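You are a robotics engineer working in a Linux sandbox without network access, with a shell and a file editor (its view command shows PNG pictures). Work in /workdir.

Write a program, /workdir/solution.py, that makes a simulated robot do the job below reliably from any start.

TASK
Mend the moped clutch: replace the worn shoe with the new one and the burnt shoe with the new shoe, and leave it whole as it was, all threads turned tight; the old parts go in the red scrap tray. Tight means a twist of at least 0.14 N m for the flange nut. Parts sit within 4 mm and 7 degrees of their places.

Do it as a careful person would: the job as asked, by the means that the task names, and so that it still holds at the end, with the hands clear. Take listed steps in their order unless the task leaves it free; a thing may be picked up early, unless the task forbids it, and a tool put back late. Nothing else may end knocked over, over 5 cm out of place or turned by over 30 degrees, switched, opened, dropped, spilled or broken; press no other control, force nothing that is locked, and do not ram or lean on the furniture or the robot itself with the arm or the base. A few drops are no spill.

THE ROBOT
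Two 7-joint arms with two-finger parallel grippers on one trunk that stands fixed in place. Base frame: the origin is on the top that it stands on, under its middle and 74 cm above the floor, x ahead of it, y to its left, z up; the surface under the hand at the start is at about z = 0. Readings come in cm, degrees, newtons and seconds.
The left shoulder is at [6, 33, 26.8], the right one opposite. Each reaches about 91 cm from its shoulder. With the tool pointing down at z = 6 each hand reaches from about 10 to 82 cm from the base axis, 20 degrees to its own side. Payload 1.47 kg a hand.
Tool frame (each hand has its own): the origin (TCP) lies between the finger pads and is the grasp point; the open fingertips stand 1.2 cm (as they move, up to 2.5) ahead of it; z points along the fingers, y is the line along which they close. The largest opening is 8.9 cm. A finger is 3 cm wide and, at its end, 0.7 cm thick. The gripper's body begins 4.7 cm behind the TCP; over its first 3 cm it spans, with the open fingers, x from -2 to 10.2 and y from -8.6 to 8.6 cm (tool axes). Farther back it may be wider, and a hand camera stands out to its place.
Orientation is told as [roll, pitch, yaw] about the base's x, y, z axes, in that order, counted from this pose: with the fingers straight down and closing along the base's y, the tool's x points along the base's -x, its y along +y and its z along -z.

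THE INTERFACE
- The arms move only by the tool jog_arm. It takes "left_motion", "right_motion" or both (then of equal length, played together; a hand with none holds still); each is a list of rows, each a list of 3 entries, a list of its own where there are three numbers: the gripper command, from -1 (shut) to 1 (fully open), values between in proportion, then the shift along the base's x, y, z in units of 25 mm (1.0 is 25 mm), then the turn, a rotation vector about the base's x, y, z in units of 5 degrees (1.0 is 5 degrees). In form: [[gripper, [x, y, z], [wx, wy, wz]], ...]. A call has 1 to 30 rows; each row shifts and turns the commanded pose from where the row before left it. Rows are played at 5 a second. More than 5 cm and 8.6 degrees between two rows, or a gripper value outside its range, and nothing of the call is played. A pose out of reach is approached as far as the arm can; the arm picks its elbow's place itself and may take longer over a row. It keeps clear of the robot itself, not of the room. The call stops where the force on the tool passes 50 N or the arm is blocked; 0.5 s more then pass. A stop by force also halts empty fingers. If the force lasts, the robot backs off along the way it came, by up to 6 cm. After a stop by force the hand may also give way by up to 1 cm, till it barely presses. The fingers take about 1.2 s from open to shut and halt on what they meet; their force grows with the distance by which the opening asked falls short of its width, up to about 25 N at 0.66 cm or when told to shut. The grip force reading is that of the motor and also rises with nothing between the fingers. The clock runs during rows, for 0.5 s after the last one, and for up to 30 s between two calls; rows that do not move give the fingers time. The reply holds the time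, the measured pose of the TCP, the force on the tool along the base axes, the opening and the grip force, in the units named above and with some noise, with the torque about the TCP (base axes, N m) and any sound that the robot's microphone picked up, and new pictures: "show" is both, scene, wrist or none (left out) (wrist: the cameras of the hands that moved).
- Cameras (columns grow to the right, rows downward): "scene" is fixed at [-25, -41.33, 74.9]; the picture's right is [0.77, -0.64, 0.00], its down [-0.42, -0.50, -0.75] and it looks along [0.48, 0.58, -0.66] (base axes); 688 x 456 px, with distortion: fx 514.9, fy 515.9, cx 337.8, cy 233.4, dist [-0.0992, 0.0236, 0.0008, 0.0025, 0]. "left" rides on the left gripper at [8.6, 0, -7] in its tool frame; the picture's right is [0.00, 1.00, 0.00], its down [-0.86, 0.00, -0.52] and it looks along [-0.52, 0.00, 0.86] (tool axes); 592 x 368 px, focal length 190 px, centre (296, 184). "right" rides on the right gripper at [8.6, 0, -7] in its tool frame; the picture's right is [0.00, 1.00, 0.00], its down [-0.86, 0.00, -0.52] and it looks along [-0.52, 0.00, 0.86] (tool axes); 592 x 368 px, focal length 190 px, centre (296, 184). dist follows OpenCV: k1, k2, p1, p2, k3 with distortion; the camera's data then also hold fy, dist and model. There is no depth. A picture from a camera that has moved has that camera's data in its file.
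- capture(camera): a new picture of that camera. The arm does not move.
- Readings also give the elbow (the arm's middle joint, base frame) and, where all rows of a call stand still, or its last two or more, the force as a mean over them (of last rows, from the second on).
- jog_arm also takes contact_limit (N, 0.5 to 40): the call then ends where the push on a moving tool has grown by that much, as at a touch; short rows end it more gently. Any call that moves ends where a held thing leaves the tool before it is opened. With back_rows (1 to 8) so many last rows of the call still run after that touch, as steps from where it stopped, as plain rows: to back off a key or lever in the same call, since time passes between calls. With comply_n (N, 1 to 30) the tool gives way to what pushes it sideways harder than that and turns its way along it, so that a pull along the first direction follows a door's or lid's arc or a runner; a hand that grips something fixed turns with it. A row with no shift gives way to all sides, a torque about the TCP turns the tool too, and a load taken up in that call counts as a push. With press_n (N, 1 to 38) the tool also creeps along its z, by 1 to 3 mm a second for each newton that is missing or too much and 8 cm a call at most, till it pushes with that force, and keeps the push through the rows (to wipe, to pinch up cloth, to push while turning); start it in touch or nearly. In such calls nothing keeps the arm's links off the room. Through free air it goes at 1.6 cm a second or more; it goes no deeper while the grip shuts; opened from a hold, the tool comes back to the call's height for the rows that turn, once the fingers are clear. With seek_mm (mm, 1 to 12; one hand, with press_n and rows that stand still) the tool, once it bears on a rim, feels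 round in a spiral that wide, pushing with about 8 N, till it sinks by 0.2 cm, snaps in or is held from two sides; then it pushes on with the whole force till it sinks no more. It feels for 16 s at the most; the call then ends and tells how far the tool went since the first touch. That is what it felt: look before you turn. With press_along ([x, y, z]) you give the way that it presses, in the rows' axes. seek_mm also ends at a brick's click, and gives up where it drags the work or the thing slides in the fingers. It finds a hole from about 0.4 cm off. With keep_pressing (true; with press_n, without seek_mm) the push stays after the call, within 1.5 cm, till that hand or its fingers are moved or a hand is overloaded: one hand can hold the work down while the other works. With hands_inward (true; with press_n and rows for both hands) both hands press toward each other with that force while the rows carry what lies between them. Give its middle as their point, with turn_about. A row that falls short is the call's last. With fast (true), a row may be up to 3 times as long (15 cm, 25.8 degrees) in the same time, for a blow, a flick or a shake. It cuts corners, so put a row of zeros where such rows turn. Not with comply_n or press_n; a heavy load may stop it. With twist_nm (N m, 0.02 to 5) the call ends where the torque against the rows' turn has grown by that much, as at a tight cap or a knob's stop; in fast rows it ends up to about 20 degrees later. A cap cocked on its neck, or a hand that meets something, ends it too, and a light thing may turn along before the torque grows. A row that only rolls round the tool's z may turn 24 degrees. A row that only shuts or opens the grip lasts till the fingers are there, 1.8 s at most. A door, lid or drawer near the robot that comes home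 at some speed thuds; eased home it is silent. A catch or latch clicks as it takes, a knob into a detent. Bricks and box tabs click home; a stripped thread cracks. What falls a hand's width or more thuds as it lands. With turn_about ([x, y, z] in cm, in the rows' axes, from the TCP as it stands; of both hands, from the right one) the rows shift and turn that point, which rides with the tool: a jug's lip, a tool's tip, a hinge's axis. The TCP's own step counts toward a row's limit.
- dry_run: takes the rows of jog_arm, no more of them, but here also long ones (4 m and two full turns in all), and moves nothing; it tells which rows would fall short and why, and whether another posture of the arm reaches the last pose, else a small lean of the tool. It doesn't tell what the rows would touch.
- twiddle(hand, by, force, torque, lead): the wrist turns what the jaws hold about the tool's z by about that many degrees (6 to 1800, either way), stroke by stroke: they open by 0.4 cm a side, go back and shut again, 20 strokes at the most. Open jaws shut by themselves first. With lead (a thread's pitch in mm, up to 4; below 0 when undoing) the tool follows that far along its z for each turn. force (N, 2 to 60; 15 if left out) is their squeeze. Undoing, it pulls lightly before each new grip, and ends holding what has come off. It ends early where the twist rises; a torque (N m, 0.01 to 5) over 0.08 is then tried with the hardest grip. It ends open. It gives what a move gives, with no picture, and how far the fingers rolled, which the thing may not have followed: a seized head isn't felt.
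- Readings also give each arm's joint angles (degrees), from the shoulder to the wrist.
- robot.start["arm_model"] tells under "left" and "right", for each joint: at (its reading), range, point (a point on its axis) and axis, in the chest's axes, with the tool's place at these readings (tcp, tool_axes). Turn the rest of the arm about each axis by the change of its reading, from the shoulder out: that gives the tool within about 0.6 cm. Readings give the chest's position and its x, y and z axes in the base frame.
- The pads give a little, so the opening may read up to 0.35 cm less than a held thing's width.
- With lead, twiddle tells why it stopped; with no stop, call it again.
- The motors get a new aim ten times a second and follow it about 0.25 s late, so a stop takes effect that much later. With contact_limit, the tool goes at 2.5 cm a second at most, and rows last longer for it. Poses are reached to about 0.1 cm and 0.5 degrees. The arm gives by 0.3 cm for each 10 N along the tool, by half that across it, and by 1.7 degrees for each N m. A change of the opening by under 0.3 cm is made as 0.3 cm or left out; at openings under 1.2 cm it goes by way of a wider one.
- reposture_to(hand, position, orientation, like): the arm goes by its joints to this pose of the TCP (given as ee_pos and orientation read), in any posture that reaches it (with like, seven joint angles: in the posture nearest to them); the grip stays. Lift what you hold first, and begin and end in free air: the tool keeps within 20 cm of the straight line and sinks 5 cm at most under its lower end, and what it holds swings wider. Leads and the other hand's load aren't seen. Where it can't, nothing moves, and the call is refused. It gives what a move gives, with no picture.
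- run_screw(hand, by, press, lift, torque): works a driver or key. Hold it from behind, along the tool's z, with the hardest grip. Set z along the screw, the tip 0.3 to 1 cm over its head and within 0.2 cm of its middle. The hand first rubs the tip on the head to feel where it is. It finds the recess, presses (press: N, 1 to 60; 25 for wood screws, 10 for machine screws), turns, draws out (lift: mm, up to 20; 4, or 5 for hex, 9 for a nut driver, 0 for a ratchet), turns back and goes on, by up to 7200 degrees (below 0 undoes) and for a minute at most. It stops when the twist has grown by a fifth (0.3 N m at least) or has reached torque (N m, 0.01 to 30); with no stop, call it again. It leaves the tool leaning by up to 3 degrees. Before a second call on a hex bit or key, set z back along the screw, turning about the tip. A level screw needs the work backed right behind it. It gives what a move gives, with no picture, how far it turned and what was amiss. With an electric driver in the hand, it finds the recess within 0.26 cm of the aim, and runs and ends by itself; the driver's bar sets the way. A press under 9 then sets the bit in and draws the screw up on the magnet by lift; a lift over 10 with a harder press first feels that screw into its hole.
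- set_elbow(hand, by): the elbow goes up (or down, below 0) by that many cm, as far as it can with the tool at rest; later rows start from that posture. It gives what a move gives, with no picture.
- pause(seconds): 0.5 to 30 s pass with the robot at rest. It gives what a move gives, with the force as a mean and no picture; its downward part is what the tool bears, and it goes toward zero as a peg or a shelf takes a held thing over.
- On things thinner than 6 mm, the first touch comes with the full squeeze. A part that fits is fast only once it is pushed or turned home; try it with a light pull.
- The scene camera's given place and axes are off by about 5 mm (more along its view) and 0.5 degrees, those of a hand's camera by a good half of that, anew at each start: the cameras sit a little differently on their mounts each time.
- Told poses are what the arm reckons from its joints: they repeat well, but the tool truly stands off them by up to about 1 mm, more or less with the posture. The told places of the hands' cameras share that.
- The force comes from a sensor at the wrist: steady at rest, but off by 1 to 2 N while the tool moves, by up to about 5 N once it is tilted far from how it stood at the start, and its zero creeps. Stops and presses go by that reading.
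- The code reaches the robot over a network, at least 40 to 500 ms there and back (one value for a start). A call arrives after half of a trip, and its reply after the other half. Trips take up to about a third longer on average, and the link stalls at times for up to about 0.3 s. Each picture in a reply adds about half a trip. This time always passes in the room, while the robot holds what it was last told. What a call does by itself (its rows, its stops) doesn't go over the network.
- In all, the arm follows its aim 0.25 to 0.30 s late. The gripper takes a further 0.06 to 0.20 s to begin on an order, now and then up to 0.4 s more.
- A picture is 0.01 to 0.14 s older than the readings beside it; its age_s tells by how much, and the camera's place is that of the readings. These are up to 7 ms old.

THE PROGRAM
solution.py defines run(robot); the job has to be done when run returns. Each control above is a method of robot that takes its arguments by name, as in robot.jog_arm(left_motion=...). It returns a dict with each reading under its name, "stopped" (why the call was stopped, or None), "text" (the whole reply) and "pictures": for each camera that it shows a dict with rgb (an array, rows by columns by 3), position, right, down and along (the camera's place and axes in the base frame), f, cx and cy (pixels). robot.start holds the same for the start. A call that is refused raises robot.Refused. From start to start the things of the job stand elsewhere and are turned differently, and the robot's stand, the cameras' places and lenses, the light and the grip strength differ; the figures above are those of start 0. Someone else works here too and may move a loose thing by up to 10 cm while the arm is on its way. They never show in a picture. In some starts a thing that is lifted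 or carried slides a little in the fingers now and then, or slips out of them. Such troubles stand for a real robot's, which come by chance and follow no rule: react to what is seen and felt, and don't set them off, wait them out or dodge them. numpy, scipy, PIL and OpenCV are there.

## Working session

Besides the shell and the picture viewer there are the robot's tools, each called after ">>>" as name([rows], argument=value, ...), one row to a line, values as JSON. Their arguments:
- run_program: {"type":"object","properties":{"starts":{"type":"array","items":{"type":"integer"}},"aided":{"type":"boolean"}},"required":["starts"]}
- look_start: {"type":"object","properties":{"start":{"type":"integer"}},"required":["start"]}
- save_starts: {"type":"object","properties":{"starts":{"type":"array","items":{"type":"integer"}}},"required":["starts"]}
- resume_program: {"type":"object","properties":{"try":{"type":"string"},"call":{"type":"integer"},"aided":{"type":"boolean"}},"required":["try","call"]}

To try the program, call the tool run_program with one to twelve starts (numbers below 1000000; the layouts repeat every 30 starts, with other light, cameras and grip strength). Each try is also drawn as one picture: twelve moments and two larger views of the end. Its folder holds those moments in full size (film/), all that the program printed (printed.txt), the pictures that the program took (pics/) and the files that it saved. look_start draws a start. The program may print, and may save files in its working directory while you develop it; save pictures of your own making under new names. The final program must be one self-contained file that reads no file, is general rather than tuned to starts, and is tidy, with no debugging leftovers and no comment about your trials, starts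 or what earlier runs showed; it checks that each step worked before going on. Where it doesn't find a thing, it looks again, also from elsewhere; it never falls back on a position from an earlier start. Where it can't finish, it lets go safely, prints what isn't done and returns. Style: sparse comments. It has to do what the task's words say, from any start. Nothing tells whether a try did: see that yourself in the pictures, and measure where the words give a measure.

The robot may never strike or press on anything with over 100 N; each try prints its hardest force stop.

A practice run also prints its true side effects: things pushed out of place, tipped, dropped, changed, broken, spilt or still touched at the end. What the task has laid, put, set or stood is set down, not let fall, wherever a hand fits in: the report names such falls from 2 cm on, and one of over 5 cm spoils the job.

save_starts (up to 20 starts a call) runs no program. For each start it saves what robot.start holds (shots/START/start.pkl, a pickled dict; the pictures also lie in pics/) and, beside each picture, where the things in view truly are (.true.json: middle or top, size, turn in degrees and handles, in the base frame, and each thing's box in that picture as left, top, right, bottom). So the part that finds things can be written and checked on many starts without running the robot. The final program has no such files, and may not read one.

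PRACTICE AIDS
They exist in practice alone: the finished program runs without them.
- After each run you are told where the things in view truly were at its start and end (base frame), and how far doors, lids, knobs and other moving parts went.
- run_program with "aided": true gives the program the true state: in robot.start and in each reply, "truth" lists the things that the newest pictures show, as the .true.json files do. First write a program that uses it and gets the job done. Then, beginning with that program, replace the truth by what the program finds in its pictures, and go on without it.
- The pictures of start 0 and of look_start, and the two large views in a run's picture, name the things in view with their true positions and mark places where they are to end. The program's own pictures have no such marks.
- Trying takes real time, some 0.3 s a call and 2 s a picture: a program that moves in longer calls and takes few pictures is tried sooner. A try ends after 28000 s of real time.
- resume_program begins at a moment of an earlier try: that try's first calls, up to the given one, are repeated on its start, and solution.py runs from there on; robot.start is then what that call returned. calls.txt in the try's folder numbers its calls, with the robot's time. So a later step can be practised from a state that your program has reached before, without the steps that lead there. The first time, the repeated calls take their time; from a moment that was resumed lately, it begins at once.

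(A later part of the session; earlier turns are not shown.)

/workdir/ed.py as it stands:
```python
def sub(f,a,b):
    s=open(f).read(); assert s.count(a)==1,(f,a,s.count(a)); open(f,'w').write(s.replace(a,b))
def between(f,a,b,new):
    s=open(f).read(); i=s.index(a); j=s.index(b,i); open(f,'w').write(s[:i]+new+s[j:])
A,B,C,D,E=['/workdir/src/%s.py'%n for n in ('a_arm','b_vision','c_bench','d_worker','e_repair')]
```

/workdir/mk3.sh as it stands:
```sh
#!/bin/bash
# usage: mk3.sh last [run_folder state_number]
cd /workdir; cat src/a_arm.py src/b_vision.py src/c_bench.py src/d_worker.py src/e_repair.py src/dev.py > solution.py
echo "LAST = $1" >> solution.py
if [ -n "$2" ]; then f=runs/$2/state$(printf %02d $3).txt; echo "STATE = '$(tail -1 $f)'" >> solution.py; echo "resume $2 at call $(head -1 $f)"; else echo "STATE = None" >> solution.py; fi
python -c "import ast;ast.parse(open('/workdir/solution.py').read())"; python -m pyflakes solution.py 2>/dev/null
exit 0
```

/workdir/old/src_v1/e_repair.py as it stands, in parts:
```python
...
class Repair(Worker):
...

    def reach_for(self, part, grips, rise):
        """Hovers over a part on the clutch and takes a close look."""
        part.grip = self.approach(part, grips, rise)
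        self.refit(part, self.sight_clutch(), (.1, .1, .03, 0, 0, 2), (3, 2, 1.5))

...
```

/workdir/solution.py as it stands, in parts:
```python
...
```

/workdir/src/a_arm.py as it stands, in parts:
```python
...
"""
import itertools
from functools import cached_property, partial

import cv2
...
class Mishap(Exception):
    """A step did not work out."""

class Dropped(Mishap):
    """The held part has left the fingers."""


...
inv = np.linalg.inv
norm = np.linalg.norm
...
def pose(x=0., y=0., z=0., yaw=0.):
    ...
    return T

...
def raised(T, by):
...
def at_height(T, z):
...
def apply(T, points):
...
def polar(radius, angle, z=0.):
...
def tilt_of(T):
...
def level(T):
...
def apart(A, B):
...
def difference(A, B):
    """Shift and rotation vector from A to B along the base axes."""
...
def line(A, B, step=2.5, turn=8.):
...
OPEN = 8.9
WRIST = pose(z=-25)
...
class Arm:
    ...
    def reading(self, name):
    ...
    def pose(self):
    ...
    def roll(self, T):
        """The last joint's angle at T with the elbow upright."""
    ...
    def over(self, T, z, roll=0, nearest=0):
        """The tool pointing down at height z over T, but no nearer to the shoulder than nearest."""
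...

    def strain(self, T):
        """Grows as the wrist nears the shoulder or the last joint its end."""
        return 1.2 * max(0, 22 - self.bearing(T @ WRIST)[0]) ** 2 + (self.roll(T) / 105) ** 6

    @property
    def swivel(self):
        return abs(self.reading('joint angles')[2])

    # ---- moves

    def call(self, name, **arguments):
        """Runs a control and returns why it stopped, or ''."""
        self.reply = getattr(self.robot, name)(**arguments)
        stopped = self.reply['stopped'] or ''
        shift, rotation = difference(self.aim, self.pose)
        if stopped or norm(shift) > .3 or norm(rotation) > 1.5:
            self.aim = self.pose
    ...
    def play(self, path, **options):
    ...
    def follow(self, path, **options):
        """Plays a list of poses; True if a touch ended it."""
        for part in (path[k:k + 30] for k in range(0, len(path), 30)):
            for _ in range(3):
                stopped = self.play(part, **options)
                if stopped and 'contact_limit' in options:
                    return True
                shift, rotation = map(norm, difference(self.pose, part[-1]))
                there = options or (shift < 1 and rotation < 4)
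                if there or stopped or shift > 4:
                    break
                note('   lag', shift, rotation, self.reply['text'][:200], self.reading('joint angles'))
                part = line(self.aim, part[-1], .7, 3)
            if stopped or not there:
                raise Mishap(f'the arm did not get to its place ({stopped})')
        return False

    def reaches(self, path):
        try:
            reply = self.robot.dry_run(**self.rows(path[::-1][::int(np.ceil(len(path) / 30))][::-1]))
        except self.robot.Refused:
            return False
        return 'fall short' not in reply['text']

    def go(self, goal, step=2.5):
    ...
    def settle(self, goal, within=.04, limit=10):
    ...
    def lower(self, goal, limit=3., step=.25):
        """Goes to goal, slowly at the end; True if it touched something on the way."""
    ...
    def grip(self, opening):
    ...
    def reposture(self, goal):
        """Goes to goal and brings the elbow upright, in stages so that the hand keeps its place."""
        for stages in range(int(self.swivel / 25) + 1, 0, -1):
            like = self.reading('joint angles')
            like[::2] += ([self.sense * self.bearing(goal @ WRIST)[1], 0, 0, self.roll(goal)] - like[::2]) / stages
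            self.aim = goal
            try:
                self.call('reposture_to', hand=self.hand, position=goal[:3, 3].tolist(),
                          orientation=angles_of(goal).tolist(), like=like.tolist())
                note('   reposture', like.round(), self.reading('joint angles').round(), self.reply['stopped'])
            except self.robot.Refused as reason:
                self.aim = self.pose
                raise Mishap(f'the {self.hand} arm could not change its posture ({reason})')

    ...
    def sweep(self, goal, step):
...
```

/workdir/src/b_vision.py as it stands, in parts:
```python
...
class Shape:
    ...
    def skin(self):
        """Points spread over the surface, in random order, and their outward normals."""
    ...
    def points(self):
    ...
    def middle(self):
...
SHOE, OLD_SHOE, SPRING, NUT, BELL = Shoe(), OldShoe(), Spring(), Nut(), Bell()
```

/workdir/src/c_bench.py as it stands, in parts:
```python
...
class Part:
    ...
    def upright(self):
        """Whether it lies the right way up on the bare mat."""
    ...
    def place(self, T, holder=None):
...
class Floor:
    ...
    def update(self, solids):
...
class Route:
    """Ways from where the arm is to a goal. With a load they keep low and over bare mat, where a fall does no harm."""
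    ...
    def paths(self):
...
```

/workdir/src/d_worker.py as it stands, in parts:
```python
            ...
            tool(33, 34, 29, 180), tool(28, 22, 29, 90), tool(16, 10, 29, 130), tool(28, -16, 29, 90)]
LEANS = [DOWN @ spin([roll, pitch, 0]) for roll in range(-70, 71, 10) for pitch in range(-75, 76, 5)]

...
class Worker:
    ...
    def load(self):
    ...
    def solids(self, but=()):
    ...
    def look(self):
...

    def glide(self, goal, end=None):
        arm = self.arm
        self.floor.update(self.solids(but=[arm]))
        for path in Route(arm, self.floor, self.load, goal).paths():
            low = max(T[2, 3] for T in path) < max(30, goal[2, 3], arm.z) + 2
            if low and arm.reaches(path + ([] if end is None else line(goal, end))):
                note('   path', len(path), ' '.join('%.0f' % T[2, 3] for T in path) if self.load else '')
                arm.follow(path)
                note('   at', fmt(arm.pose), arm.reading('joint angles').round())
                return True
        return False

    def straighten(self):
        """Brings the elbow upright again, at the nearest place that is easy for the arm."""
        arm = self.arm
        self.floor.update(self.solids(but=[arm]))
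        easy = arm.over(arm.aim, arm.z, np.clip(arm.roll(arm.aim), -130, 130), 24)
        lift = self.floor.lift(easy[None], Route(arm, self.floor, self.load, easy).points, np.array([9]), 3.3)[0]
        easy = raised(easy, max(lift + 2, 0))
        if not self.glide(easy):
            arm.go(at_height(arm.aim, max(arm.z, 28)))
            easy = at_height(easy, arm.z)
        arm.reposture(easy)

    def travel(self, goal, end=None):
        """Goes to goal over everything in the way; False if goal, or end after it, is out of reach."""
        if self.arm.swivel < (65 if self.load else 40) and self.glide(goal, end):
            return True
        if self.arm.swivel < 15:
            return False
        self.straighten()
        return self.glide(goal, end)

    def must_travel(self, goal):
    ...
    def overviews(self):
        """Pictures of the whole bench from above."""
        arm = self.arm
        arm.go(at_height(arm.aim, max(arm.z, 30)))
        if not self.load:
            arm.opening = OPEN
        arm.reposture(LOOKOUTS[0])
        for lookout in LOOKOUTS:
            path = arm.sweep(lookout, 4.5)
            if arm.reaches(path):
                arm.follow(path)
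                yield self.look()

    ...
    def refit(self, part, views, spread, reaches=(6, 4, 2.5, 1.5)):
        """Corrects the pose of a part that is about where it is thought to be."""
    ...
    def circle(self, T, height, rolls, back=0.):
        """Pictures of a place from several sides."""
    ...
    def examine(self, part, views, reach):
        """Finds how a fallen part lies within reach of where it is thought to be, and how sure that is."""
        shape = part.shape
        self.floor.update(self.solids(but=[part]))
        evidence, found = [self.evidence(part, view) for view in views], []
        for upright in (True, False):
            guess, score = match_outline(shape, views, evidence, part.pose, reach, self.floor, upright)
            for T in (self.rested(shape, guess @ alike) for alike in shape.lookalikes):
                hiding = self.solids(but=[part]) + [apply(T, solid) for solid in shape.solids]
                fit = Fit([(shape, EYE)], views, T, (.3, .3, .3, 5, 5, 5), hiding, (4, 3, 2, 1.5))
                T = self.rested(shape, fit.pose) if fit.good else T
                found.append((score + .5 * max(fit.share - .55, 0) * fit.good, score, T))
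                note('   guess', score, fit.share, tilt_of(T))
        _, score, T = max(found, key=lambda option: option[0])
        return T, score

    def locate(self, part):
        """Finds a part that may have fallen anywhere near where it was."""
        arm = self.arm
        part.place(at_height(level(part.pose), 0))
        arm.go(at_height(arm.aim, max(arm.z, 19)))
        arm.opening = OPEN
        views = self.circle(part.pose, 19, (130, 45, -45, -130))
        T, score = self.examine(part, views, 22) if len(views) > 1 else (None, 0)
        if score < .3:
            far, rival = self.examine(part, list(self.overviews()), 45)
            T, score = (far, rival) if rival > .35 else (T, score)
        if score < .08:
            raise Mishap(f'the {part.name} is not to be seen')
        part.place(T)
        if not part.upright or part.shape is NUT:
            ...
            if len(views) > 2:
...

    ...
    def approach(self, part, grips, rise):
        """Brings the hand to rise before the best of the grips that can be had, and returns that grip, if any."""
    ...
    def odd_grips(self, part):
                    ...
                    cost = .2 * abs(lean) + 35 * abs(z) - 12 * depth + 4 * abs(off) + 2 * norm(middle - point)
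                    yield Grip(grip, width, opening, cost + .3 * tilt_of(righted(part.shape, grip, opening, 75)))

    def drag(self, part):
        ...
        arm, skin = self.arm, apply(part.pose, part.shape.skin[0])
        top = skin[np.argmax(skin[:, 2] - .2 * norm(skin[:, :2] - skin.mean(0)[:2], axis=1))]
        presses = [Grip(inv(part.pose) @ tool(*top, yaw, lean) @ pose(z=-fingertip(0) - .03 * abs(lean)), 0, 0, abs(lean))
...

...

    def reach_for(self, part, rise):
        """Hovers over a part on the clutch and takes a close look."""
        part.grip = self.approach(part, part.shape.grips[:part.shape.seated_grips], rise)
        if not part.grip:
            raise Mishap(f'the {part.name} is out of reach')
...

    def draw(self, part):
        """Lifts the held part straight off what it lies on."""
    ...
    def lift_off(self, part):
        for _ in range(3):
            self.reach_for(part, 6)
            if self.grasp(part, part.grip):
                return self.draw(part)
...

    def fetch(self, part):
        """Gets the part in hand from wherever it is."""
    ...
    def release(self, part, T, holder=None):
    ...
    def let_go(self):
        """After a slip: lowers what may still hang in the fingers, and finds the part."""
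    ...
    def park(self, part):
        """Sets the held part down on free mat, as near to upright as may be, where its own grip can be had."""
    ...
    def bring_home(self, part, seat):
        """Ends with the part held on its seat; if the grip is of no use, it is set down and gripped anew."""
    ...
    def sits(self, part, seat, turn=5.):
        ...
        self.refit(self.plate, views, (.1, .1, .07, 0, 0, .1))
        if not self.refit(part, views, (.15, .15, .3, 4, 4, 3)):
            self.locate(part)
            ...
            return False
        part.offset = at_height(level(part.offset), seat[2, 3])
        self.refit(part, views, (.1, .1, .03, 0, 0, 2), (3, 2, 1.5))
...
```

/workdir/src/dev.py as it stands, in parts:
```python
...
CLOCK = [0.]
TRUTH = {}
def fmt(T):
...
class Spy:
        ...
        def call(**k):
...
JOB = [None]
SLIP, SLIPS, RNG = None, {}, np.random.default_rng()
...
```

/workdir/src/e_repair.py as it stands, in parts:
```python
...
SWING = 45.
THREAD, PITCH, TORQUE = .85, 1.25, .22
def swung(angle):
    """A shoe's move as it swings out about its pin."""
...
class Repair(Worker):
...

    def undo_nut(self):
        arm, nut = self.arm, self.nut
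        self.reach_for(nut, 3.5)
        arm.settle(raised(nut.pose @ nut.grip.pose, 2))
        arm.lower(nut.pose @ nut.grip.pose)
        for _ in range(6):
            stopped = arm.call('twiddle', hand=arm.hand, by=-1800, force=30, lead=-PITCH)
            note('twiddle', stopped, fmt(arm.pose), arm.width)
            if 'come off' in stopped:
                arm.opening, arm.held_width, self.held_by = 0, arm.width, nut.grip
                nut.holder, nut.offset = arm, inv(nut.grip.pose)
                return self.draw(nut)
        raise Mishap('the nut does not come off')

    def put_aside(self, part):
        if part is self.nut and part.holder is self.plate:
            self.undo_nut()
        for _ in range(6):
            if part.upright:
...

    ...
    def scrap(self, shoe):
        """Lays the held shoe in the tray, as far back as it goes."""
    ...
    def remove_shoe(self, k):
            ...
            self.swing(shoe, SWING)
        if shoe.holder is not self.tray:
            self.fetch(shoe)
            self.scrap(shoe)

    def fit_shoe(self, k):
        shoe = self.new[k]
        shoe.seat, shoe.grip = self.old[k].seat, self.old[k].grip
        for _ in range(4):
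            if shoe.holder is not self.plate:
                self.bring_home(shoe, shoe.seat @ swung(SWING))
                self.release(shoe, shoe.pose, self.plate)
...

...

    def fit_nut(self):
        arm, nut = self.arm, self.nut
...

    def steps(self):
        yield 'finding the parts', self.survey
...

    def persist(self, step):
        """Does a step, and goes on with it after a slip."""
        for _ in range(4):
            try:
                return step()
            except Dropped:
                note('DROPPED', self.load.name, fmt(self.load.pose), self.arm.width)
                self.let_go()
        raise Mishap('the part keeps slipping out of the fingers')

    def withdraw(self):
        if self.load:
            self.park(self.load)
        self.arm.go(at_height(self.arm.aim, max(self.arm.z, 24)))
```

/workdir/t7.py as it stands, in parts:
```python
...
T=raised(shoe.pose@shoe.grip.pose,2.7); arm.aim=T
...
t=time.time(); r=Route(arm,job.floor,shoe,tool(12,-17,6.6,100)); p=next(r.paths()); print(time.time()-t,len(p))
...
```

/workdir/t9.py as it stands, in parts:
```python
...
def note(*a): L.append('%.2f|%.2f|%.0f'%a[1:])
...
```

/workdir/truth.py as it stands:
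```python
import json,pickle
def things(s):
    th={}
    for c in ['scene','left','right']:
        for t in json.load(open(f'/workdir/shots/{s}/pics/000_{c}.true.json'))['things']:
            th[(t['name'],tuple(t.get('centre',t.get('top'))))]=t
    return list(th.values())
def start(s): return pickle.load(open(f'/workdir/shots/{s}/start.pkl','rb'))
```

```bash
cd /workdir && python - <<'EOF'
exec(open('/workdir/ed.py').read())
sub(D,"""                found.append((score + .5 * max(fit.share - .55, 0) * fit.good, score, T))
""","""                doubtful = fit.share < .6 and abs(T[2, 2]) > .9
                found.append((score + .5 * max(fit.share - .55, 0) * fit.good - .08 * doubtful, score, T))
""")
sub(D,"                note('   guess', score, fit.share, tilt_of(T))\n","")
sub(A,'''class Dropped(Mishap):''','''class FellShort(Mishap):
    """The arm could not follow its path."""


class Dropped(Mishap):''')
between(A,"        for part in (path[k:k + 30]","    def reaches(",'''        catch_ups = 2
        while path:
            part, path = path[:30], path[30:]
            stopped = self.play(part, **options)
            if stopped and 'left the tool' not in stopped:
                if 'contact_limit' in options:
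                    return True
                raise Mishap(f'the arm was stopped ({stopped})')
            gaps = [max(norm(shift), norm(rotation) / 4) for shift, rotation in (difference(self.pose, T) for T in part)]
            if gaps[-1] > 1 and (stopped or not options):
                note('   lag', gaps[-1], fmt(self.pose), self.reading('joint angles').round())
                k, catch_ups = int(np.argmin(gaps)), catch_ups - 1
                if catch_ups < 0 or gaps[k] > 6:
                    raise FellShort('the arm did not get to its place')
                path = line(self.aim, part[k], .7, 3) + part[k + 1:] + path
        return False

''')
between(A,"    def strain(","    # ---- moves",'''    def strain(self, T):
        """Grows as the wrist nears the shoulder, as it straightens, and as the last joint nears its end."""
        reach, bearing = self.bearing(T @ WRIST)
        outward = T[:3, 2] @ polar(1, bearing)
        return 1.2 * max(0, 22 - reach) ** 2 + 150 * max(0, outward - .35) ** 2 + (self.roll(T) / 105) ** 6

    @property
    def swivel(self):
        """How far the arm is from its posture with the elbow upright."""
        joints = abs(self.reading('joint angles'))
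        return max(joints[2], joints[4] - 60)

''')
sub(A,"""                raise Mishap(f'the {self.hand} arm could not change its posture ({reason})')""","""                if stages == 1:
                    raise FellShort(f'the {self.hand} arm could not change its posture ({reason})')""")
sub(A,"import itertools\n","import itertools\nfrom contextlib import suppress\n")
between(D,"    def glide(","    def travel(",'''    def glide(self, goal, end=None):
        arm = self.arm
        self.floor.update(self.solids(but=[arm]))
        with suppress(FellShort):
            for path in Route(arm, self.floor, self.load, goal).paths():
                low = max(T[2, 3] for T in path) < max(30, goal[2, 3], arm.z) + 2
                if low and arm.reaches(path + ([] if end is None else line(goal, end))):
                    note('   path', len(path), ' '.join('%.0f' % T[2, 3] for T in path) if self.load else '')
                    arm.follow(path)
                    note('   at', fmt(arm.pose), arm.reading('joint angles').round())
                    return True
        return False

    def rise(self, z):
        with suppress(FellShort):
            self.arm.go(at_height(self.arm.aim, max(self.arm.z, z)))

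    def straighten(self):
        """Brings the elbow upright again, at the nearest place that is easy for the arm."""
        arm = self.arm
        self.floor.update(self.solids(but=[arm]))
        easy = arm.over(arm.aim, arm.z, np.clip(arm.roll(arm.aim), -130, 130), 24)
        lift = self.floor.lift(easy[None], Route(arm, self.floor, self.load, easy).points, np.array([9]), 3.3)[0]
        easy = raised(easy, max(lift + 2, 0))
        with suppress(FellShort):
            if arm.swivel < 110 and self.glide(easy):
                return arm.reposture(easy)
        self.rise(28)
        arm.reposture(arm.over(self.plate.pose, 30))

''')
sub(D,"        arm.go(at_height(arm.aim, max(arm.z, 30)))\n","        self.rise(30)\n")
sub(D,"        arm.go(at_height(arm.aim, max(arm.z, 19)))\n        arm.opening = OPEN\n","        self.rise(19)\n        self.arm.opening = OPEN\n")
sub(D,'''near where it was."""
        arm = self.arm
''','''near where it was."""
''')
sub(E,"        self.arm.go(at_height(self.arm.aim, max(self.arm.z, 24)))\n","        self.rise(24)\n")
s=open(D).read().replace("opening, 75)","opening, STEEPEST)").replace("for roll in range(-70, 71, 10) for pitch in range(-75, 76, 5)]","for roll in range(-65, 66, 13) for pitch in range(-65, 66, 5)]").replace("LEANS = [","STEEPEST = 65\nLEANS = [").replace("- .2 * norm(skin[:, :2]","- .5 * norm(skin[:, :2]"); open(D,'w').write(s)
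between(D,"        if not self.refit(part, views, (.15, .15, .3, 4, 4, 3)):","        part.offset = at_height(level(part.offset)",'''        seen = self.refit(part, views, (.15, .15, .3, 4, 4, 3))
        error = inv(seat) @ part.offset
        note('sits', part.name, fmt(error))
        if not seen or error[2, 3] > .4 or tilt_of(error) > 5 + 7 * (part.shape is SPRING):
            self.locate(part)
            return False
''')
between(D,"    def reach_for(","        if not part.grip:",'''    def reach_for(self, part, grips, rise):
        """Hovers over a part on the clutch and takes a close look."""
        part.grip = self.approach(part, grips, rise)
''')
sub(D,"            self.reach_for(part, 6)\n","            self.reach_for(part, part.shape.grips[:part.shape.seated_grips], 6)\n")
between(E,"    def undo_nut(","    def put_aside(",'''    def undo_nut(self):
        """Unscrews the nut two turns at a time, each from the far side of the wrist's range."""
        arm, nut = self.arm, self.nut
        self.reach_for(nut, sorted(NUT.grips, key=lambda grip: abs(arm.roll(nut.pose @ grip.pose) + 90))[:1], 3.5)
        start = nut.pose @ nut.grip.pose
        arm.settle(raised(start, 2))
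        arm.lower(start)
        for turns in range(2, 20, 2):
            stopped = arm.call('twiddle', hand=arm.hand, by=-720, force=30, lead=-PITCH)
            note('twiddle', stopped, fmt(arm.pose), arm.width, arm.reading('joint angles').round())
            if 'come off' in stopped:
                arm.opening, arm.held_width, self.held_by = 0, arm.width, nut.grip
                nut.holder, nut.offset = arm, inv(nut.grip.pose)
                return self.draw(nut)
            arm.follow(arm.sweep(raised(start, min(turns * PITCH / 10, THREAD)), 1))
        raise Mishap('the nut does not come off')

''')
between(E,"    def fit_nut(","    def steps(",'''    def tighten_nut(self):
        """Screws the nut down from the start of its thread; True if it has come to be tight on the bell."""
        arm, nut, start = self.arm, self.nut, self.arm.aim
        arm.held_width = 0
        for _ in range(8):
            stopped = arm.call('twiddle', hand=arm.hand, by=720, force=30, lead=PITCH, torque=TORQUE)
            note('twiddle', stopped, fmt(arm.pose), arm.width, arm.reading('joint angles').round())
            arm.opening, gap = nut.grip.opening, arm.z - (self.plate.pose @ nut.seat @ inv(nut.offset))[2, 3]
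            if stopped or gap < -.3:
                break
            arm.follow(arm.sweep(at_height(start, arm.z), 1))
        note('gap', gap)
        self.release(nut, at_height(level(nut.pose), nut.seat[2, 3] + max(gap, 0)), self.plate)
        return 'torque asked for' in stopped and gap < .3

    def fit_nut(self):
        arm, nut = self.arm, self.nut
        starts = [raised(nut.seat, THREAD) @ pose(yaw=yaw) for yaw in range(0, 360, 60)]
        for _ in range(3):
            if nut.holder is self.plate:
                self.undo_nut()
            self.bring_home(nut, min(starts, key=lambda T: abs(arm.roll(self.plate.pose @ T @ nut.grip.pose) - 90)))
            if self.tighten_nut():
                return
        raise Mishap('the nut is not tight')

''')
between(E,"        if shoe.holder is not self.tray:","    def fit_shoe(",'''        if shoe.holder is not self.tray:
            try:
                self.fetch(shoe)
            except Mishap:
                if shoe.holder or (abs(apply(inv(self.tray.pose) @ shoe.pose, shoe.shape.points)) > [9.6, 7.6, 4]).any():
                    raise
                return shoe.place(shoe.pose, self.tray)
            self.scrap(shoe)

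''')
between(E,"    def persist(","    def withdraw(",'''    def persist(self, step):
        """Does a step; goes on with it after a slip, and tries once more after another mishap."""
        slips, retries = 6, 1
        while True:
            try:
                return step()
            except Dropped:
                note('DROPPED', self.load.name, fmt(self.load.pose), self.arm.width)
                slips -= 1
                self.let_go()
                if not slips:
                    raise
            except Mishap as mishap:
                note('MISHAP', repr(mishap))
                retries -= 1
                if retries < 0 or not self.floor:
                    raise
                self.rise(16)

''')
EOF
cat > xdrill.py <<'EOF'

def truth_of(job, part):
    mid = apply(part.pose, (part.shape.points.min(0) + part.shape.points.max(0)) / 2)
    true = [t for t in TRUTH.get('t') or [] if part.name in t['name'] and 'centre' in t and all(norm(apply(p.pose, p.shape.middle) - t['centre']) > 2 for p in job.parts if p.shape is part.shape and p is not part)]
    true = min(true, key=lambda t: norm(mid - t['centre'])) if true else None
    return true and (true['centre'], true['yaw'], true.get('tilt'))
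def run(robot):
    robot = Spy(robot); t0 = time.time()
    job = JOB[0] = Repair(robot); arm = job.arm
    for k, (name, step) in enumerate(job.steps()):
        if k <= 7: job.persist(step)
    job.new[0].grip, job.new[0].seat = job.old[0].grip, job.old[0].seat @ swung(SWING)
    parts = dict(nut=[job.nut], bell=[job.bell], spring=job.springs[:1], shoe=job.new[:1])
    pool = [p for n in DRILL for p in parts[n]]
    def drop(part):
        job.fetch(part)
        while job.held_by is not part.grip:
            job.park(part); job.fetch(part)
        goal = raised(job.plate.pose @ part.seat @ inv(part.offset), part.shape.rise + .7 + THREAD * (part is job.nut))
        job.must_travel(goal) if RNG.random() < 2 else None
        job.floor.update(job.solids(but=[arm]))
        away = at_height(pose(*polar(15, RNG.uniform(-20, 110))) @ goal, goal[2, 3] - part.seat[2, 3] - part.shape.rise + 3)
        path = next(Route(arm, job.floor, part, away).paths())
        path = [T for T in path[:int(RNG.uniform(.15, .8) * len(path)) + 1] if apart(T @ part.offset, job.plate.pose) < 12]
        if arm.reaches(path): arm.follow(path)
        note('===== DRILL', part.name, fmt(inv(job.plate.pose) @ part.pose))
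        part.place(part.pose); arm.grip(arm.width + 1.2); arm.follow([arm.aim] * 5)
    while time.time() - t0 < REAL and pool:
        part = pool[RNG.integers(len(pool))]
        try:
            job.persist(partial(drop, part)); t1 = CLOCK[0]
            job.locate(part)
            first = (round(tilt_of(part.pose)), float(round(part.pose[2, 3], 1)))
            job.persist(partial(job.put_aside, part))
            job.persist(partial(job.fetch, part)); job.persist(partial(job.put_aside, part))
            job.circle(part.pose, 15, (0,))
            note('RESULT', part.name, first, 'ok', truth_of(job, part), round(CLOCK[0] - t1))
        except Exception as e:
            note('FAILED', repr(e), [(f.name, f.lineno) for f in traceback.extract_tb(e.__traceback__)][1:])
            note('RESULT', part.name, repr(e)); pool = [p for p in pool if p is not part]
            try:
                if job.load: job.load.place(at_height(job.load.pose, 0))
                arm.grip(min(arm.width + 2, OPEN)); job.rise(22); job.circle(job.plate.pose, 24, (0,)); true = truth_of(job, part)
                if not true or norm(true[0][:2] - job.plate.pose[:2, 3]) < 9: break
                part.place(pose(*true[0][:2], 0, true[1]) @ pose(*-part.shape.middle[:2]))
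            except Exception as e:
                note('GIVEN UP', repr(e)); break
    note('END')
EOF
./mk3.sh 99; cat xdrill.py >> solution.py; echo "DRILL, REAL = ['nut','bell','spring','shoe'], 1900" >> solution.py; python t7.py | tail -9
```

```text
Shoe 90 144 0.2s cost -3 w1.8 (31.27 19.10 6.02 y-0.0 t0.0,0.0) rest tilt 25 tool 65
Shoe 90 98 0.3s cost -1 w1.8 (30.57 20.90 3.12 y-0.0 t0.0,0.0) rest tilt 25 tool 65
Shoe 162 30 0.2s cost 37 w2.8 (26.95 18.18 3.35 y-51.4 t-7.1,9.0) rest tilt 99 tool 74
Nut 90 8 0.2s cost 6 w2.0 (30.00 18.65 3.20 y90.0 t0.0,0.0) rest tilt 25 tool 65
Nut 180 24 0.4s cost 30 w2.0 (30.00 20.00 2.77 y45.0 t0.0,0.0) rest tilt 110 tool 70
Spring 97 none
Bell 25 478 0.6s cost -2 w3.1 (30.00 17.37 7.87 y-90.0 t28.0,0.0) rest tilt 0 tool 3
Bell 90 465 0.6s cost 1 w3.1 (30.00 14.27 6.80 y-90.0 t15.0,0.0) rest tilt 10 tool 65
Bell 165 628 0.8s cost 25 w0.5 (24.55 19.06 5.40 y90.0 t28.0,0.0) rest tilt 67 tool 76
```

>>> run_program(starts=[22,25,28,29,0,14], aided=true)

```text
start 22: the program ran to its end; ended at 960 s after 579 calls; force stops 0; side effects: none; picture: runs/032_start22/film.png
truly, at the start (base frame, cm): new shoe middle [2.8, 16.5, 1.4], turned 171.0 degrees; new shoe middle [24.3, 18.4, 1.4], turned 25.0 degrees; clutch bell middle [14.5, 3.0, 6.1], turned -90.0 degrees; flange nut middle [14.5, 3.0, 9.3], turned -90.0 degrees; worn shoe middle [16.4, 2.8, 4.9], turned -90.0 degrees; burnt shoe middle [12.6, 3.2, 4.9], turned 90.0 degrees; red scrap tray top [15.5, -16.5, 0.4], turned -90.0 degrees; clutch leaflet middle [44.7, -6.2, 13.3], turned -82.0 degrees; red plug cap middle [26.4, 43.8, 3.4], turned -90.0 degrees; new spark plug middle [26.4, 51.6, 4.7], turned -90.0 degrees; wooden peg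 board middle [18.8, 47.2, 1.2], turned -90.0 degrees
truly, at the end (base frame, cm): new shoe middle [2.8, 16.5, 1.4], turned 171.0 degrees; new shoe middle [23.3, 18.0, 1.4], turned 29.0 degrees; blue shoe spring middle [26.0, 3.9, 0.5], turned 57.0 degrees; blue shoe spring middle [30.0, 34.0, 0.5], turned -125.0 degrees; clutch bell middle [38.0, 24.1, 2.5], turned -90.0 degrees; flange nut middle [24.3, 12.7, 0.7], turned 41.0 degrees; worn shoe middle [19.1, -17.3, 1.8], turned 75.0 degrees; burnt shoe middle [12.6, 3.2, 4.9], turned 90.0 degrees; red scrap tray top [15.5, -16.5, 0.4], turned -90.0 degrees; clutch leaflet middle [46.2, -6.6, 13.3], turned -86.0 degrees; long head nut middle [21.0, 40.6, 2.1], turned -90.0 degrees; thick washer middle [15.8, 40.6, 2.1], turned -90.0 degrees; red plug cap middle [26.4, 43.8, 3.4], turned -90.0 degrees; hollow dowel middle [10.6, 40.6, 1.6], turned -90.0 degrees; long head nut middle [21.0, 45.0, 2.1], turned -90.0 degrees; red scrap tray middle [15.5, -16.5, 1.3], turned -90.0 degrees

start 25: the program ran to its end; ended at 1841 s after 1041 calls; force stops 0; side effects: none; picture: runs/032_start25/film.png
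truly, at the start (base frame, cm): new shoe middle [17.9, 19.1, 1.4], turned -27.0 degrees; new shoe middle [32.2, 18.0, 1.4], turned 102.0 degrees; blue shoe spring middle [29.7, -4.3, 5.9], turned 175.0 degrees; blue shoe spring middle [29.3, -9.7, 5.9], turned 175.0 degrees; clutch bell middle [29.5, -7.0, 6.1], turned -90.0 degrees; flange nut middle [29.5, -7.0, 9.3], turned -90.0 degrees; worn shoe middle [31.4, -7.2, 4.9], turned -90.0 degrees; burnt shoe middle [27.6, -6.8, 4.9], turned 90.0 degrees; red scrap tray top [30.5, -26.5, 0.4], turned -90.0 degrees; clutch leaflet middle [56.8, -0.1, 13.3], turned -91.0 degrees; red scrap tray middle [30.5, -26.5, 1.3], turned -90.0 degrees; long head nut middle [36.0, 30.6, 2.1], turned -90.0 degrees; thick washer middle [30.8, 30.6, 2.1], turned -90.0 degrees; red plug cap middle [41.4, 33.8, 3.4], turned -90.0 degrees; hollow dowel middle [25.6, 30.6, 1.6], turned -90.0 degrees; long head nut middle [36.0, 35.0, 2.1], turned -90.0 degrees
truly, at the end (base frame, cm):

start 28: the program ran to its end; ended at 2297 s after 1108 calls; force stops 0; side effects: none; picture: runs/032_start28/film.png
truly, at the start (base frame, cm): new shoe middle [8.3, 15.0, 1.4], turned 17.0 degrees; new shoe middle [33.4, 16.8, 1.4], turned -49.0 degrees; blue shoe spring middle [29.3, 0.3, 5.9], turned 175.0 degrees; clutch bell middle [29.5, 3.0, 6.1], turned -90.0 degrees; flange nut middle [29.5, 3.0, 9.3], turned -90.0 degrees; worn shoe middle [31.4, 2.8, 4.9], turned -90.0 degrees; burnt shoe middle [27.6, 3.2, 4.9], turned 90.0 degrees; red scrap tray top [30.5, -16.5, 0.4], turned -90.0 degrees; red scrap tray middle [30.5, -16.5, 1.3], turned -90.0 degrees; long head nut middle [36.0, 40.6, 2.1],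 turned -90.0 degrees; clutch leaflet middle [61.7, 2.2, 13.3], turned -93.0 degrees; thick washer middle [30.8, 40.6, 2.1], turned -90.0 degrees; red plug cap middle [41.4, 43.8, 3.4], turned -90.0 degrees; hollow dowel middle [25.6, 40.6, 1.6], turned -90.0 degrees; long head nut middle [36.0, 45.0, 2.1], turned -90.0 degrees; thick washer middle [30.8, 45.0, 2.1], turned -90.0 degrees
truly, at the end (base frame, cm): new shoe middle [8.3, 15.0, 1.4], turned 17.0 degrees; new shoe middle [42.2, 4.6, 1.4], turned -82.0 degrees; blue shoe spring middle [22.0, 15.9, 0.5], turned -166.0 degrees; blue shoe spring middle [16.0, -2.1, 0.5], turned 175.0 degrees; clutch bell middle [36.0, 19.9, 2.5], turned -91.0 degrees; flange nut middle [16.0, 5.8, 0.7], turned -168.0 degrees; worn shoe middle [35.4, -17.2, 1.8], turned 90.0 degrees; burnt shoe middle [27.6, 3.2, 4.9], turned 90.0 degrees; red scrap tray top [30.5, -16.5, 0.4], turned -90.0 degrees; long head nut middle [36.0, 40.6, 2.1], turned -90.0 degrees; thick washer middle [30.8, 40.6, 2.1], turned -90.0 degrees; hollow dowel middle [25.6, 40.6, 1.6], turned -90.0 degrees; red plug cap middle [41.4, 43.8, 3.4], turned -90.0 degrees; long head nut middle [36.0, 45.0, 2.1], turned -90.0 degrees; thick washer middle [30.8, 45.0, 2.1], turned -90.0 degrees; hollow dowel middle [25.6, 45.0, 1.6], turned -90.0 degrees

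start 29: the program ran to its end; ended at 1353 s after 833 calls; force stops 0; side effects: none; picture: runs/032_start29/film.png
truly, at the start (base frame, cm): new shoe middle [24.6, 17.5, 1.4], turned 12.0 degrees; new shoe middle [38.0, 16.3, 1.4], turned -99.0 degrees; blue shoe spring middle [29.7, 5.7, 5.9], turned 175.0 degrees; blue shoe spring middle [29.3, 0.3, 5.9], turned 175.0 degrees; clutch bell middle [29.5, 3.0, 6.1], turned -90.0 degrees; flange nut middle [29.5, 3.0, 9.3], turned -90.0 degrees; worn shoe middle [31.4, 2.8, 4.9], turned -90.0 degrees; burnt shoe middle [27.6, 3.2, 4.9], turned 90.0 degrees; red scrap tray top [30.5, -16.5, 0.4], turned -90.0 degrees; clutch leaflet middle [58.6, 11.0, 13.3], turned -83.0 degrees; red scrap tray middle [30.5, -16.5, 1.3], turned -90.0 degrees; long head nut middle [36.0, 40.6, 2.1], turned -90.0 degrees; thick washer middle [30.8, 40.6, 2.1], turned -90.0 degrees; red plug cap middle [41.4, 43.8, 3.4], turned -90.0 degrees; hollow dowel middle [25.6, 40.6, 1.6], turned -90.0 degrees
truly, at the end (base frame, cm): new shoe middle [24.6, 17.5, 1.4], turned 12.0 degrees; new shoe middle [38.0, 16.3, 1.4], turned -99.0 degrees; blue shoe spring middle [15.9, -2.0, 0.5], turned 175.0 degrees; blue shoe spring middle [47.0, 0.0, 0.5], turned -2.0 degrees; clutch bell middle [35.9, -2.0, 4.5], turned -80.0 degrees; flange nut middle [16.0, 7.9, 0.7], turned 93.0 degrees; worn shoe middle [34.8, -17.4, 1.8], turned 90.0 degrees; burnt shoe middle [27.6, 3.2, 4.9], turned 90.0 degrees; red scrap tray top [30.5, -16.5, 0.4], turned -90.0 degrees; red scrap tray middle [30.5, -16.5, 1.3], turned -90.0 degrees; clutch leaflet middle [58.6, 11.0, 13.3], turned -83.0 degrees; long head nut middle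 [36.0, 40.6, 2.1], turned -90.0 degrees

start 0: the program ran to its end; ended at 2807 s after 1706 calls; force stops 0; side effects: none; picture: runs/032_start0/film.png
truly, at the start (base frame, cm): new shoe middle [13.9, 17.9, 1.4], turned -110.0 degrees; new shoe middle [26.7, 22.9, 1.4], turned -31.0 degrees; blue shoe spring middle [14.3, 0.3, 5.9], turned 175.0 degrees; clutch bell middle [14.5, 3.0, 6.1], turned -90.0 degrees; flange nut middle [14.5, 3.0, 9.3], turned -90.0 degrees; worn shoe middle [16.4, 2.8, 4.9], turned -90.0 degrees; burnt shoe middle [12.6, 3.2, 4.9], turned 90.0 degrees; red scrap tray top [15.5, -16.5, 0.4], turned -90.0 degrees; clutch leaflet middle [46.2, 2.8, 13.3], turned -91.0 degrees; red scrap tray middle [15.5, -16.5, 1.3], turned -90.0 degrees; red plug cap middle [26.4, 43.8, 3.4], turned -90.0 degrees; long head nut middle [21.0, 40.6, 2.1], turned -90.0 degrees
truly, at the end (base frame, cm):

start 14: the program ran to its end; ended at 2175 s after 1234 calls; force stops 0; side effects: none; picture: runs/032_start14/film.png
truly, at the start (base frame, cm): new shoe middle [34.4, 18.6, 1.4], turned 91.0 degrees; new shoe middle [20.8, 19.0, 1.4], turned -10.0 degrees; blue shoe spring middle [29.7, 5.7, 5.9], turned 175.0 degrees; blue shoe spring middle [29.3, 0.3, 5.9], turned 175.0 degrees; clutch bell middle [29.5, 3.0, 6.1], turned -90.0 degrees; flange nut middle [29.5, 3.0, 9.3], turned -90.0 degrees; worn shoe middle [31.4, 2.8, 4.9], turned -90.0 degrees; burnt shoe middle [27.6, 3.2, 4.9], turned 90.0 degrees; red scrap tray top [30.5, -16.5, 0.4], turned -90.0 degrees; clutch leaflet middle [61.6, 9.8, 13.3], turned -86.0 degrees; long head nut middle [36.0, 40.6, 2.1], turned -90.0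 degrees; red plug cap middle [41.4, 43.8, 3.4], turned -90.0 degrees; thick washer middle [30.8, 40.6, 2.1], turned -90.0 degrees; red scrap tray middle [30.5, -16.5, 1.3], turned -90.0 degrees; long head nut middle [36.0, 45.0, 2.1], turned -90.0 degrees; hollow dowel middle [25.6, 40.6, 1.6], turned -90.0 degrees
truly, at the end (base frame, cm): new shoe middle [36.0, 18.7, 1.4], turned 2.0 degrees; new shoe middle [20.3, 18.7, 1.4], turned -4.0 degrees; blue shoe spring middle [32.1, 35.1, 0.5], turned 152.0 degrees; blue shoe spring middle [16.0, 10.0, 0.5], turned 175.0 degrees; clutch bell middle [43.9, 2.1, 2.5], turned -38.0 degrees; flange nut middle [12.0, -9.9, 0.7], turned -36.0 degrees; worn shoe middle [34.9, -16.3, 1.8], turned 90.0 degrees; burnt shoe middle [27.5, 3.2, 4.9], turned 90.0 degrees; red scrap tray top [30.5, -16.5, 0.4], turned -90.0 degrees; red scrap tray middle [30.5, -16.5, 1.3], turned -90.0 degrees; clutch leaflet middle [61.6, 9.8, 13.3], turned -86.0 degrees; thick washer middle [30.8, 40.6, 2.1], turned -90.0 degrees; hollow dowel middle [25.6, 40.6, 1.6], turned -90.0 degrees; long head nut middle [36.0, 40.6, 2.1], turned -90.0 degrees
```

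```bash
cd /workdir; for s in 22 25 28 29 0 14; do echo "#### $s"; grep "RESULT\|GIVEN\|MISHAP\|DROPPED\|END" runs/032_start$s/log.txt | sed 's/RESULT//' | cut -c1-120; done; grep -h twiddle runs/032_start22/log.txt | cut -c1-150
```

```text
#### 22
[222 516]  new shoe (6, 0.6) ok ([23.3, 18.0, 1.4], 29.0, 0) 127
[262 577]  spring (0, 0.0) ok ([26.0, 5.8, 0.5], -108.0, 0) 42
[347 652] MISHAP Mishap('there is no place for the spring')
[500 850]  spring (180, 1.0) ok ([26.0, 4.0, 0.5], 56.0, 0) 251
[569 953] MISHAP Mishap('the arm was stopped (stopped in row 7 (left hand): the arm was blocked (forearm on something ou
[572 955] MISHAP Mishap('the arm was stopped (stopped in row 2 (left hand): the arm was blocked (forearm on something ou
[575 957] MISHAP Mishap('the arm was stopped (stopped in row 2 (left hand): the arm was blocked (forearm on something ou
[575 957]  nut Mishap('the arm was stopped (stopped in row 2 (left hand): the arm was blocked (forearm on something outs
[579 960] GIVEN UP Mishap('the arm was stopped (stopped in row 2 (left hand): the arm was blocked (forearm on something 
[579 960] END
#### 25
[61 255] DROPPED bell (13.96 -10.04 3.54 y0.2 t0.1,0.3) 0.0
[168 422] DROPPED new shoe (36.28 -4.04 3.22 y-62.1 t0.5,0.2) 0.0
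[243 559]  new shoe (0, 0.0) ok ([17.4, 11.9, 1.4], 23.0, 0) 55
[293 649]  new shoe (0, 0.0) ok ([20.1, 12.5, 1.4], 85.0, 0) 66
[352 750]  spring (0, 0.0) ok ([26.0, 5.9, 0.5], -179.0, 0) 82
[702 1311] MISHAP Mishap('the bell could not be picked up')
[833 1530] MISHAP Mishap('the arm was stopped (stopped in row 23 (left hand): the arm was blocked (arm near the other ar
[842 1538]  bell (166, 5.1) ok ([4.1, -10.7, 2.5], -33.0, 180) 767
[884 1619]  new shoe (0, 0.0) ok ([18.8, 11.5, 1.4], 43.0, 0) 54
[956 1742] DROPPED bell (16.51 -12.74 18.27 y-144.8 t-19.6,-13.7) 0.0
[1018 1818] MISHAP FellShort('the left arm could not change its posture (it found no way there; nothing moved)')
[1030 1827] MISHAP FellShort('the left arm could not change its posture (it found no way there; nothing moved)')
[1030 1827]  bell FellShort('the left arm could not change its posture (it found no way there; nothing moved)')
[1041 1841] END
#### 28
[165 480]  spring (0, 0.0) ok ([24.0, 15.9, 0.5], -170.0, 0) 55
[210 564]  bell (0, 0.0) ok ([48.3, 7.6, 2.5], -81.0, 0) 58
[250 647]  new shoe (0, 0.0) ok ([42.1, 3.9, 1.4], -87.0, 0) 56
[294 729]  spring (0, 0.0) ok ([30.0, 15.9, 0.5], -158.0, 0) 58
[334 808]  new shoe (0, 0.0) ok ([42.2, 4.0, 1.4], -82.0, 0) 56
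[382 900]  spring (0, 0.0) ok ([22.0, 15.9, 0.5], 16.0, 0) 66
[487 1096]  bell (8, 0.8) ok ([36.1, 19.9, 2.5], -168.0, 0) 169
[542 1208]  nut (0, 0.0) ok ([16.0, 8.0, 0.7], 146.0, 0) 84
[777 1620]  nut (1, 0.6) ok ([16.0, 5.8, 0.7], -168.0, 0) 389
[857 1783]  bell (10, 0.9) ok ([36.0, 20.1, 2.5], 91.0, 0) 136
[917 1908]  spring (0, 0.0) ok ([21.9, 15.9, 0.5], -155.0, 0) 98
[959 1990]  spring (0, 0.0) ok ([20.0, 13.9, 0.5], 34.0, 0) 52
[1018 2113]  spring (0, 0.0) ok ([22.0, 15.9, 0.5], -166.0, 0) 96
[1108 2296]  bell (39, 4.4) ok ([36.0, 19.9, 2.5], -91.0, 0) 159
[1108 2296] END
#### 29
[200 468]  nut (0, 0.0) ok ([16.0, 7.9, 0.7], 93.0, 0) 87
[543 936] MISHAP Mishap('the bell could not be picked up')
[828 1340] MISHAP Mishap('the bell could not be picked up')
[828 1340]  bell Mishap('the bell could not be picked up')
[833 1353] END
#### 0
[218 513]  spring (0, 0.0) ok ([28.0, 2.0, 0.5], -176.0, 0) 129
[264 594]  new shoe (0, 0.0) ok ([31.5, -27.3, 1.4], -121.0, 0) 54
[352 726]  new shoe (15, 1.3) ok ([31.6, -27.2, 1.4], -120.0, 0) 109
[416 838]  spring (0, 0.0) ok ([28.0, 0.1, 0.5], -5.0, 0) 87
[466 919]  new shoe (0, 0.0) ok ([29.2, -29.6, 1.4], -134.0, 0) 58
[511 994]  spring (0, 0.0) ok ([28.0, 0.0, 0.5], -164.0, 0) 51
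[519 1009] DROPPED new shoe (23.71 -16.18 3.89 y-135.5 t-0.1,0.0) 0.0
[574 1101]  new shoe (0, 0.0) ok ([31.9, -26.6, 1.4], -101.0, 0) 48
[634 1202]  nut (0, 0.0) ok ([21.9, 16.0, 0.7], -33.0, 0) 74
[678 1276]  bell (0, 0.0) ok ([38.0, 33.9, 2.5], -71.0, 0) 52
[737 1367]  nut (0, 0.0) ok ([23.9, 14.0, 0.7], 50.0, 0) 64
[788 1449] MISHAP FellShort('the left arm could not change its posture (it found no way there; nothing moved)')
[800 1460] MISHAP FellShort('the left arm could not change its posture (it found no way there; nothing moved)')
[800 1460]  bell FellShort('the left arm could not change its posture (it found no way there; nothing moved)')
[1097 1927] DROPPED new shoe (22.68 2.68 9.43 y101.9 t17.8,-13.4) 0.0
[1413 2383] MISHAP Mishap('the new shoe could not be picked up')
[1701 2794] MISHAP Mishap('the new shoe could not be picked up')
[1701 2794]  new shoe Mishap('the new shoe could not be picked up')
[1706 2807] END
#### 14
[285 639]  new shoe (159, 3.6) ok ([35.9, 18.2, 1.4], 11.0, 0) 247
[333 712]  spring (0, 0.0) ok ([18.0, -2.1, 0.5], -76.0, 0) 53
[414 846]  bell (10, 1.4) ok ([44.0, 0.1, 2.5], -136.0, 0) 114
[550 1051]  nut (0, 0.0) ok ([12.0, -9.9, 0.7], -36.0, 0) 102
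[591 1117]  bell (0, 0.0) ok ([43.9, 2.1, 2.5], -38.0, 0) 44
[918 1647] MISHAP Mishap('the spring could not be picked up')
[1229 2164] MISHAP Mishap('the spring does not come to lie upright')
[1229 2164]  spring Mishap('the spring does not come to lie upright')
[1234 2175] END
[50 113] twiddle  (14.51 2.93 11.74 y-179.6 t0.8,-0.8) 2.64 [ 37. -26.  39. 156.  21.  46.  59.]
[52 171] twiddle  (14.44 2.97 12.14 y179.5 t0.1,-0.4) 2.64 [ 38. -27.  38. 156.  22.  47.  57.]
[54 226] twiddle it has come off its thread and is still held (14.45 2.98 12.90 y179.8 t0.4,-0.6) 1.71 [ 38. -28.  38. 156.  22.  49.  58.]
```

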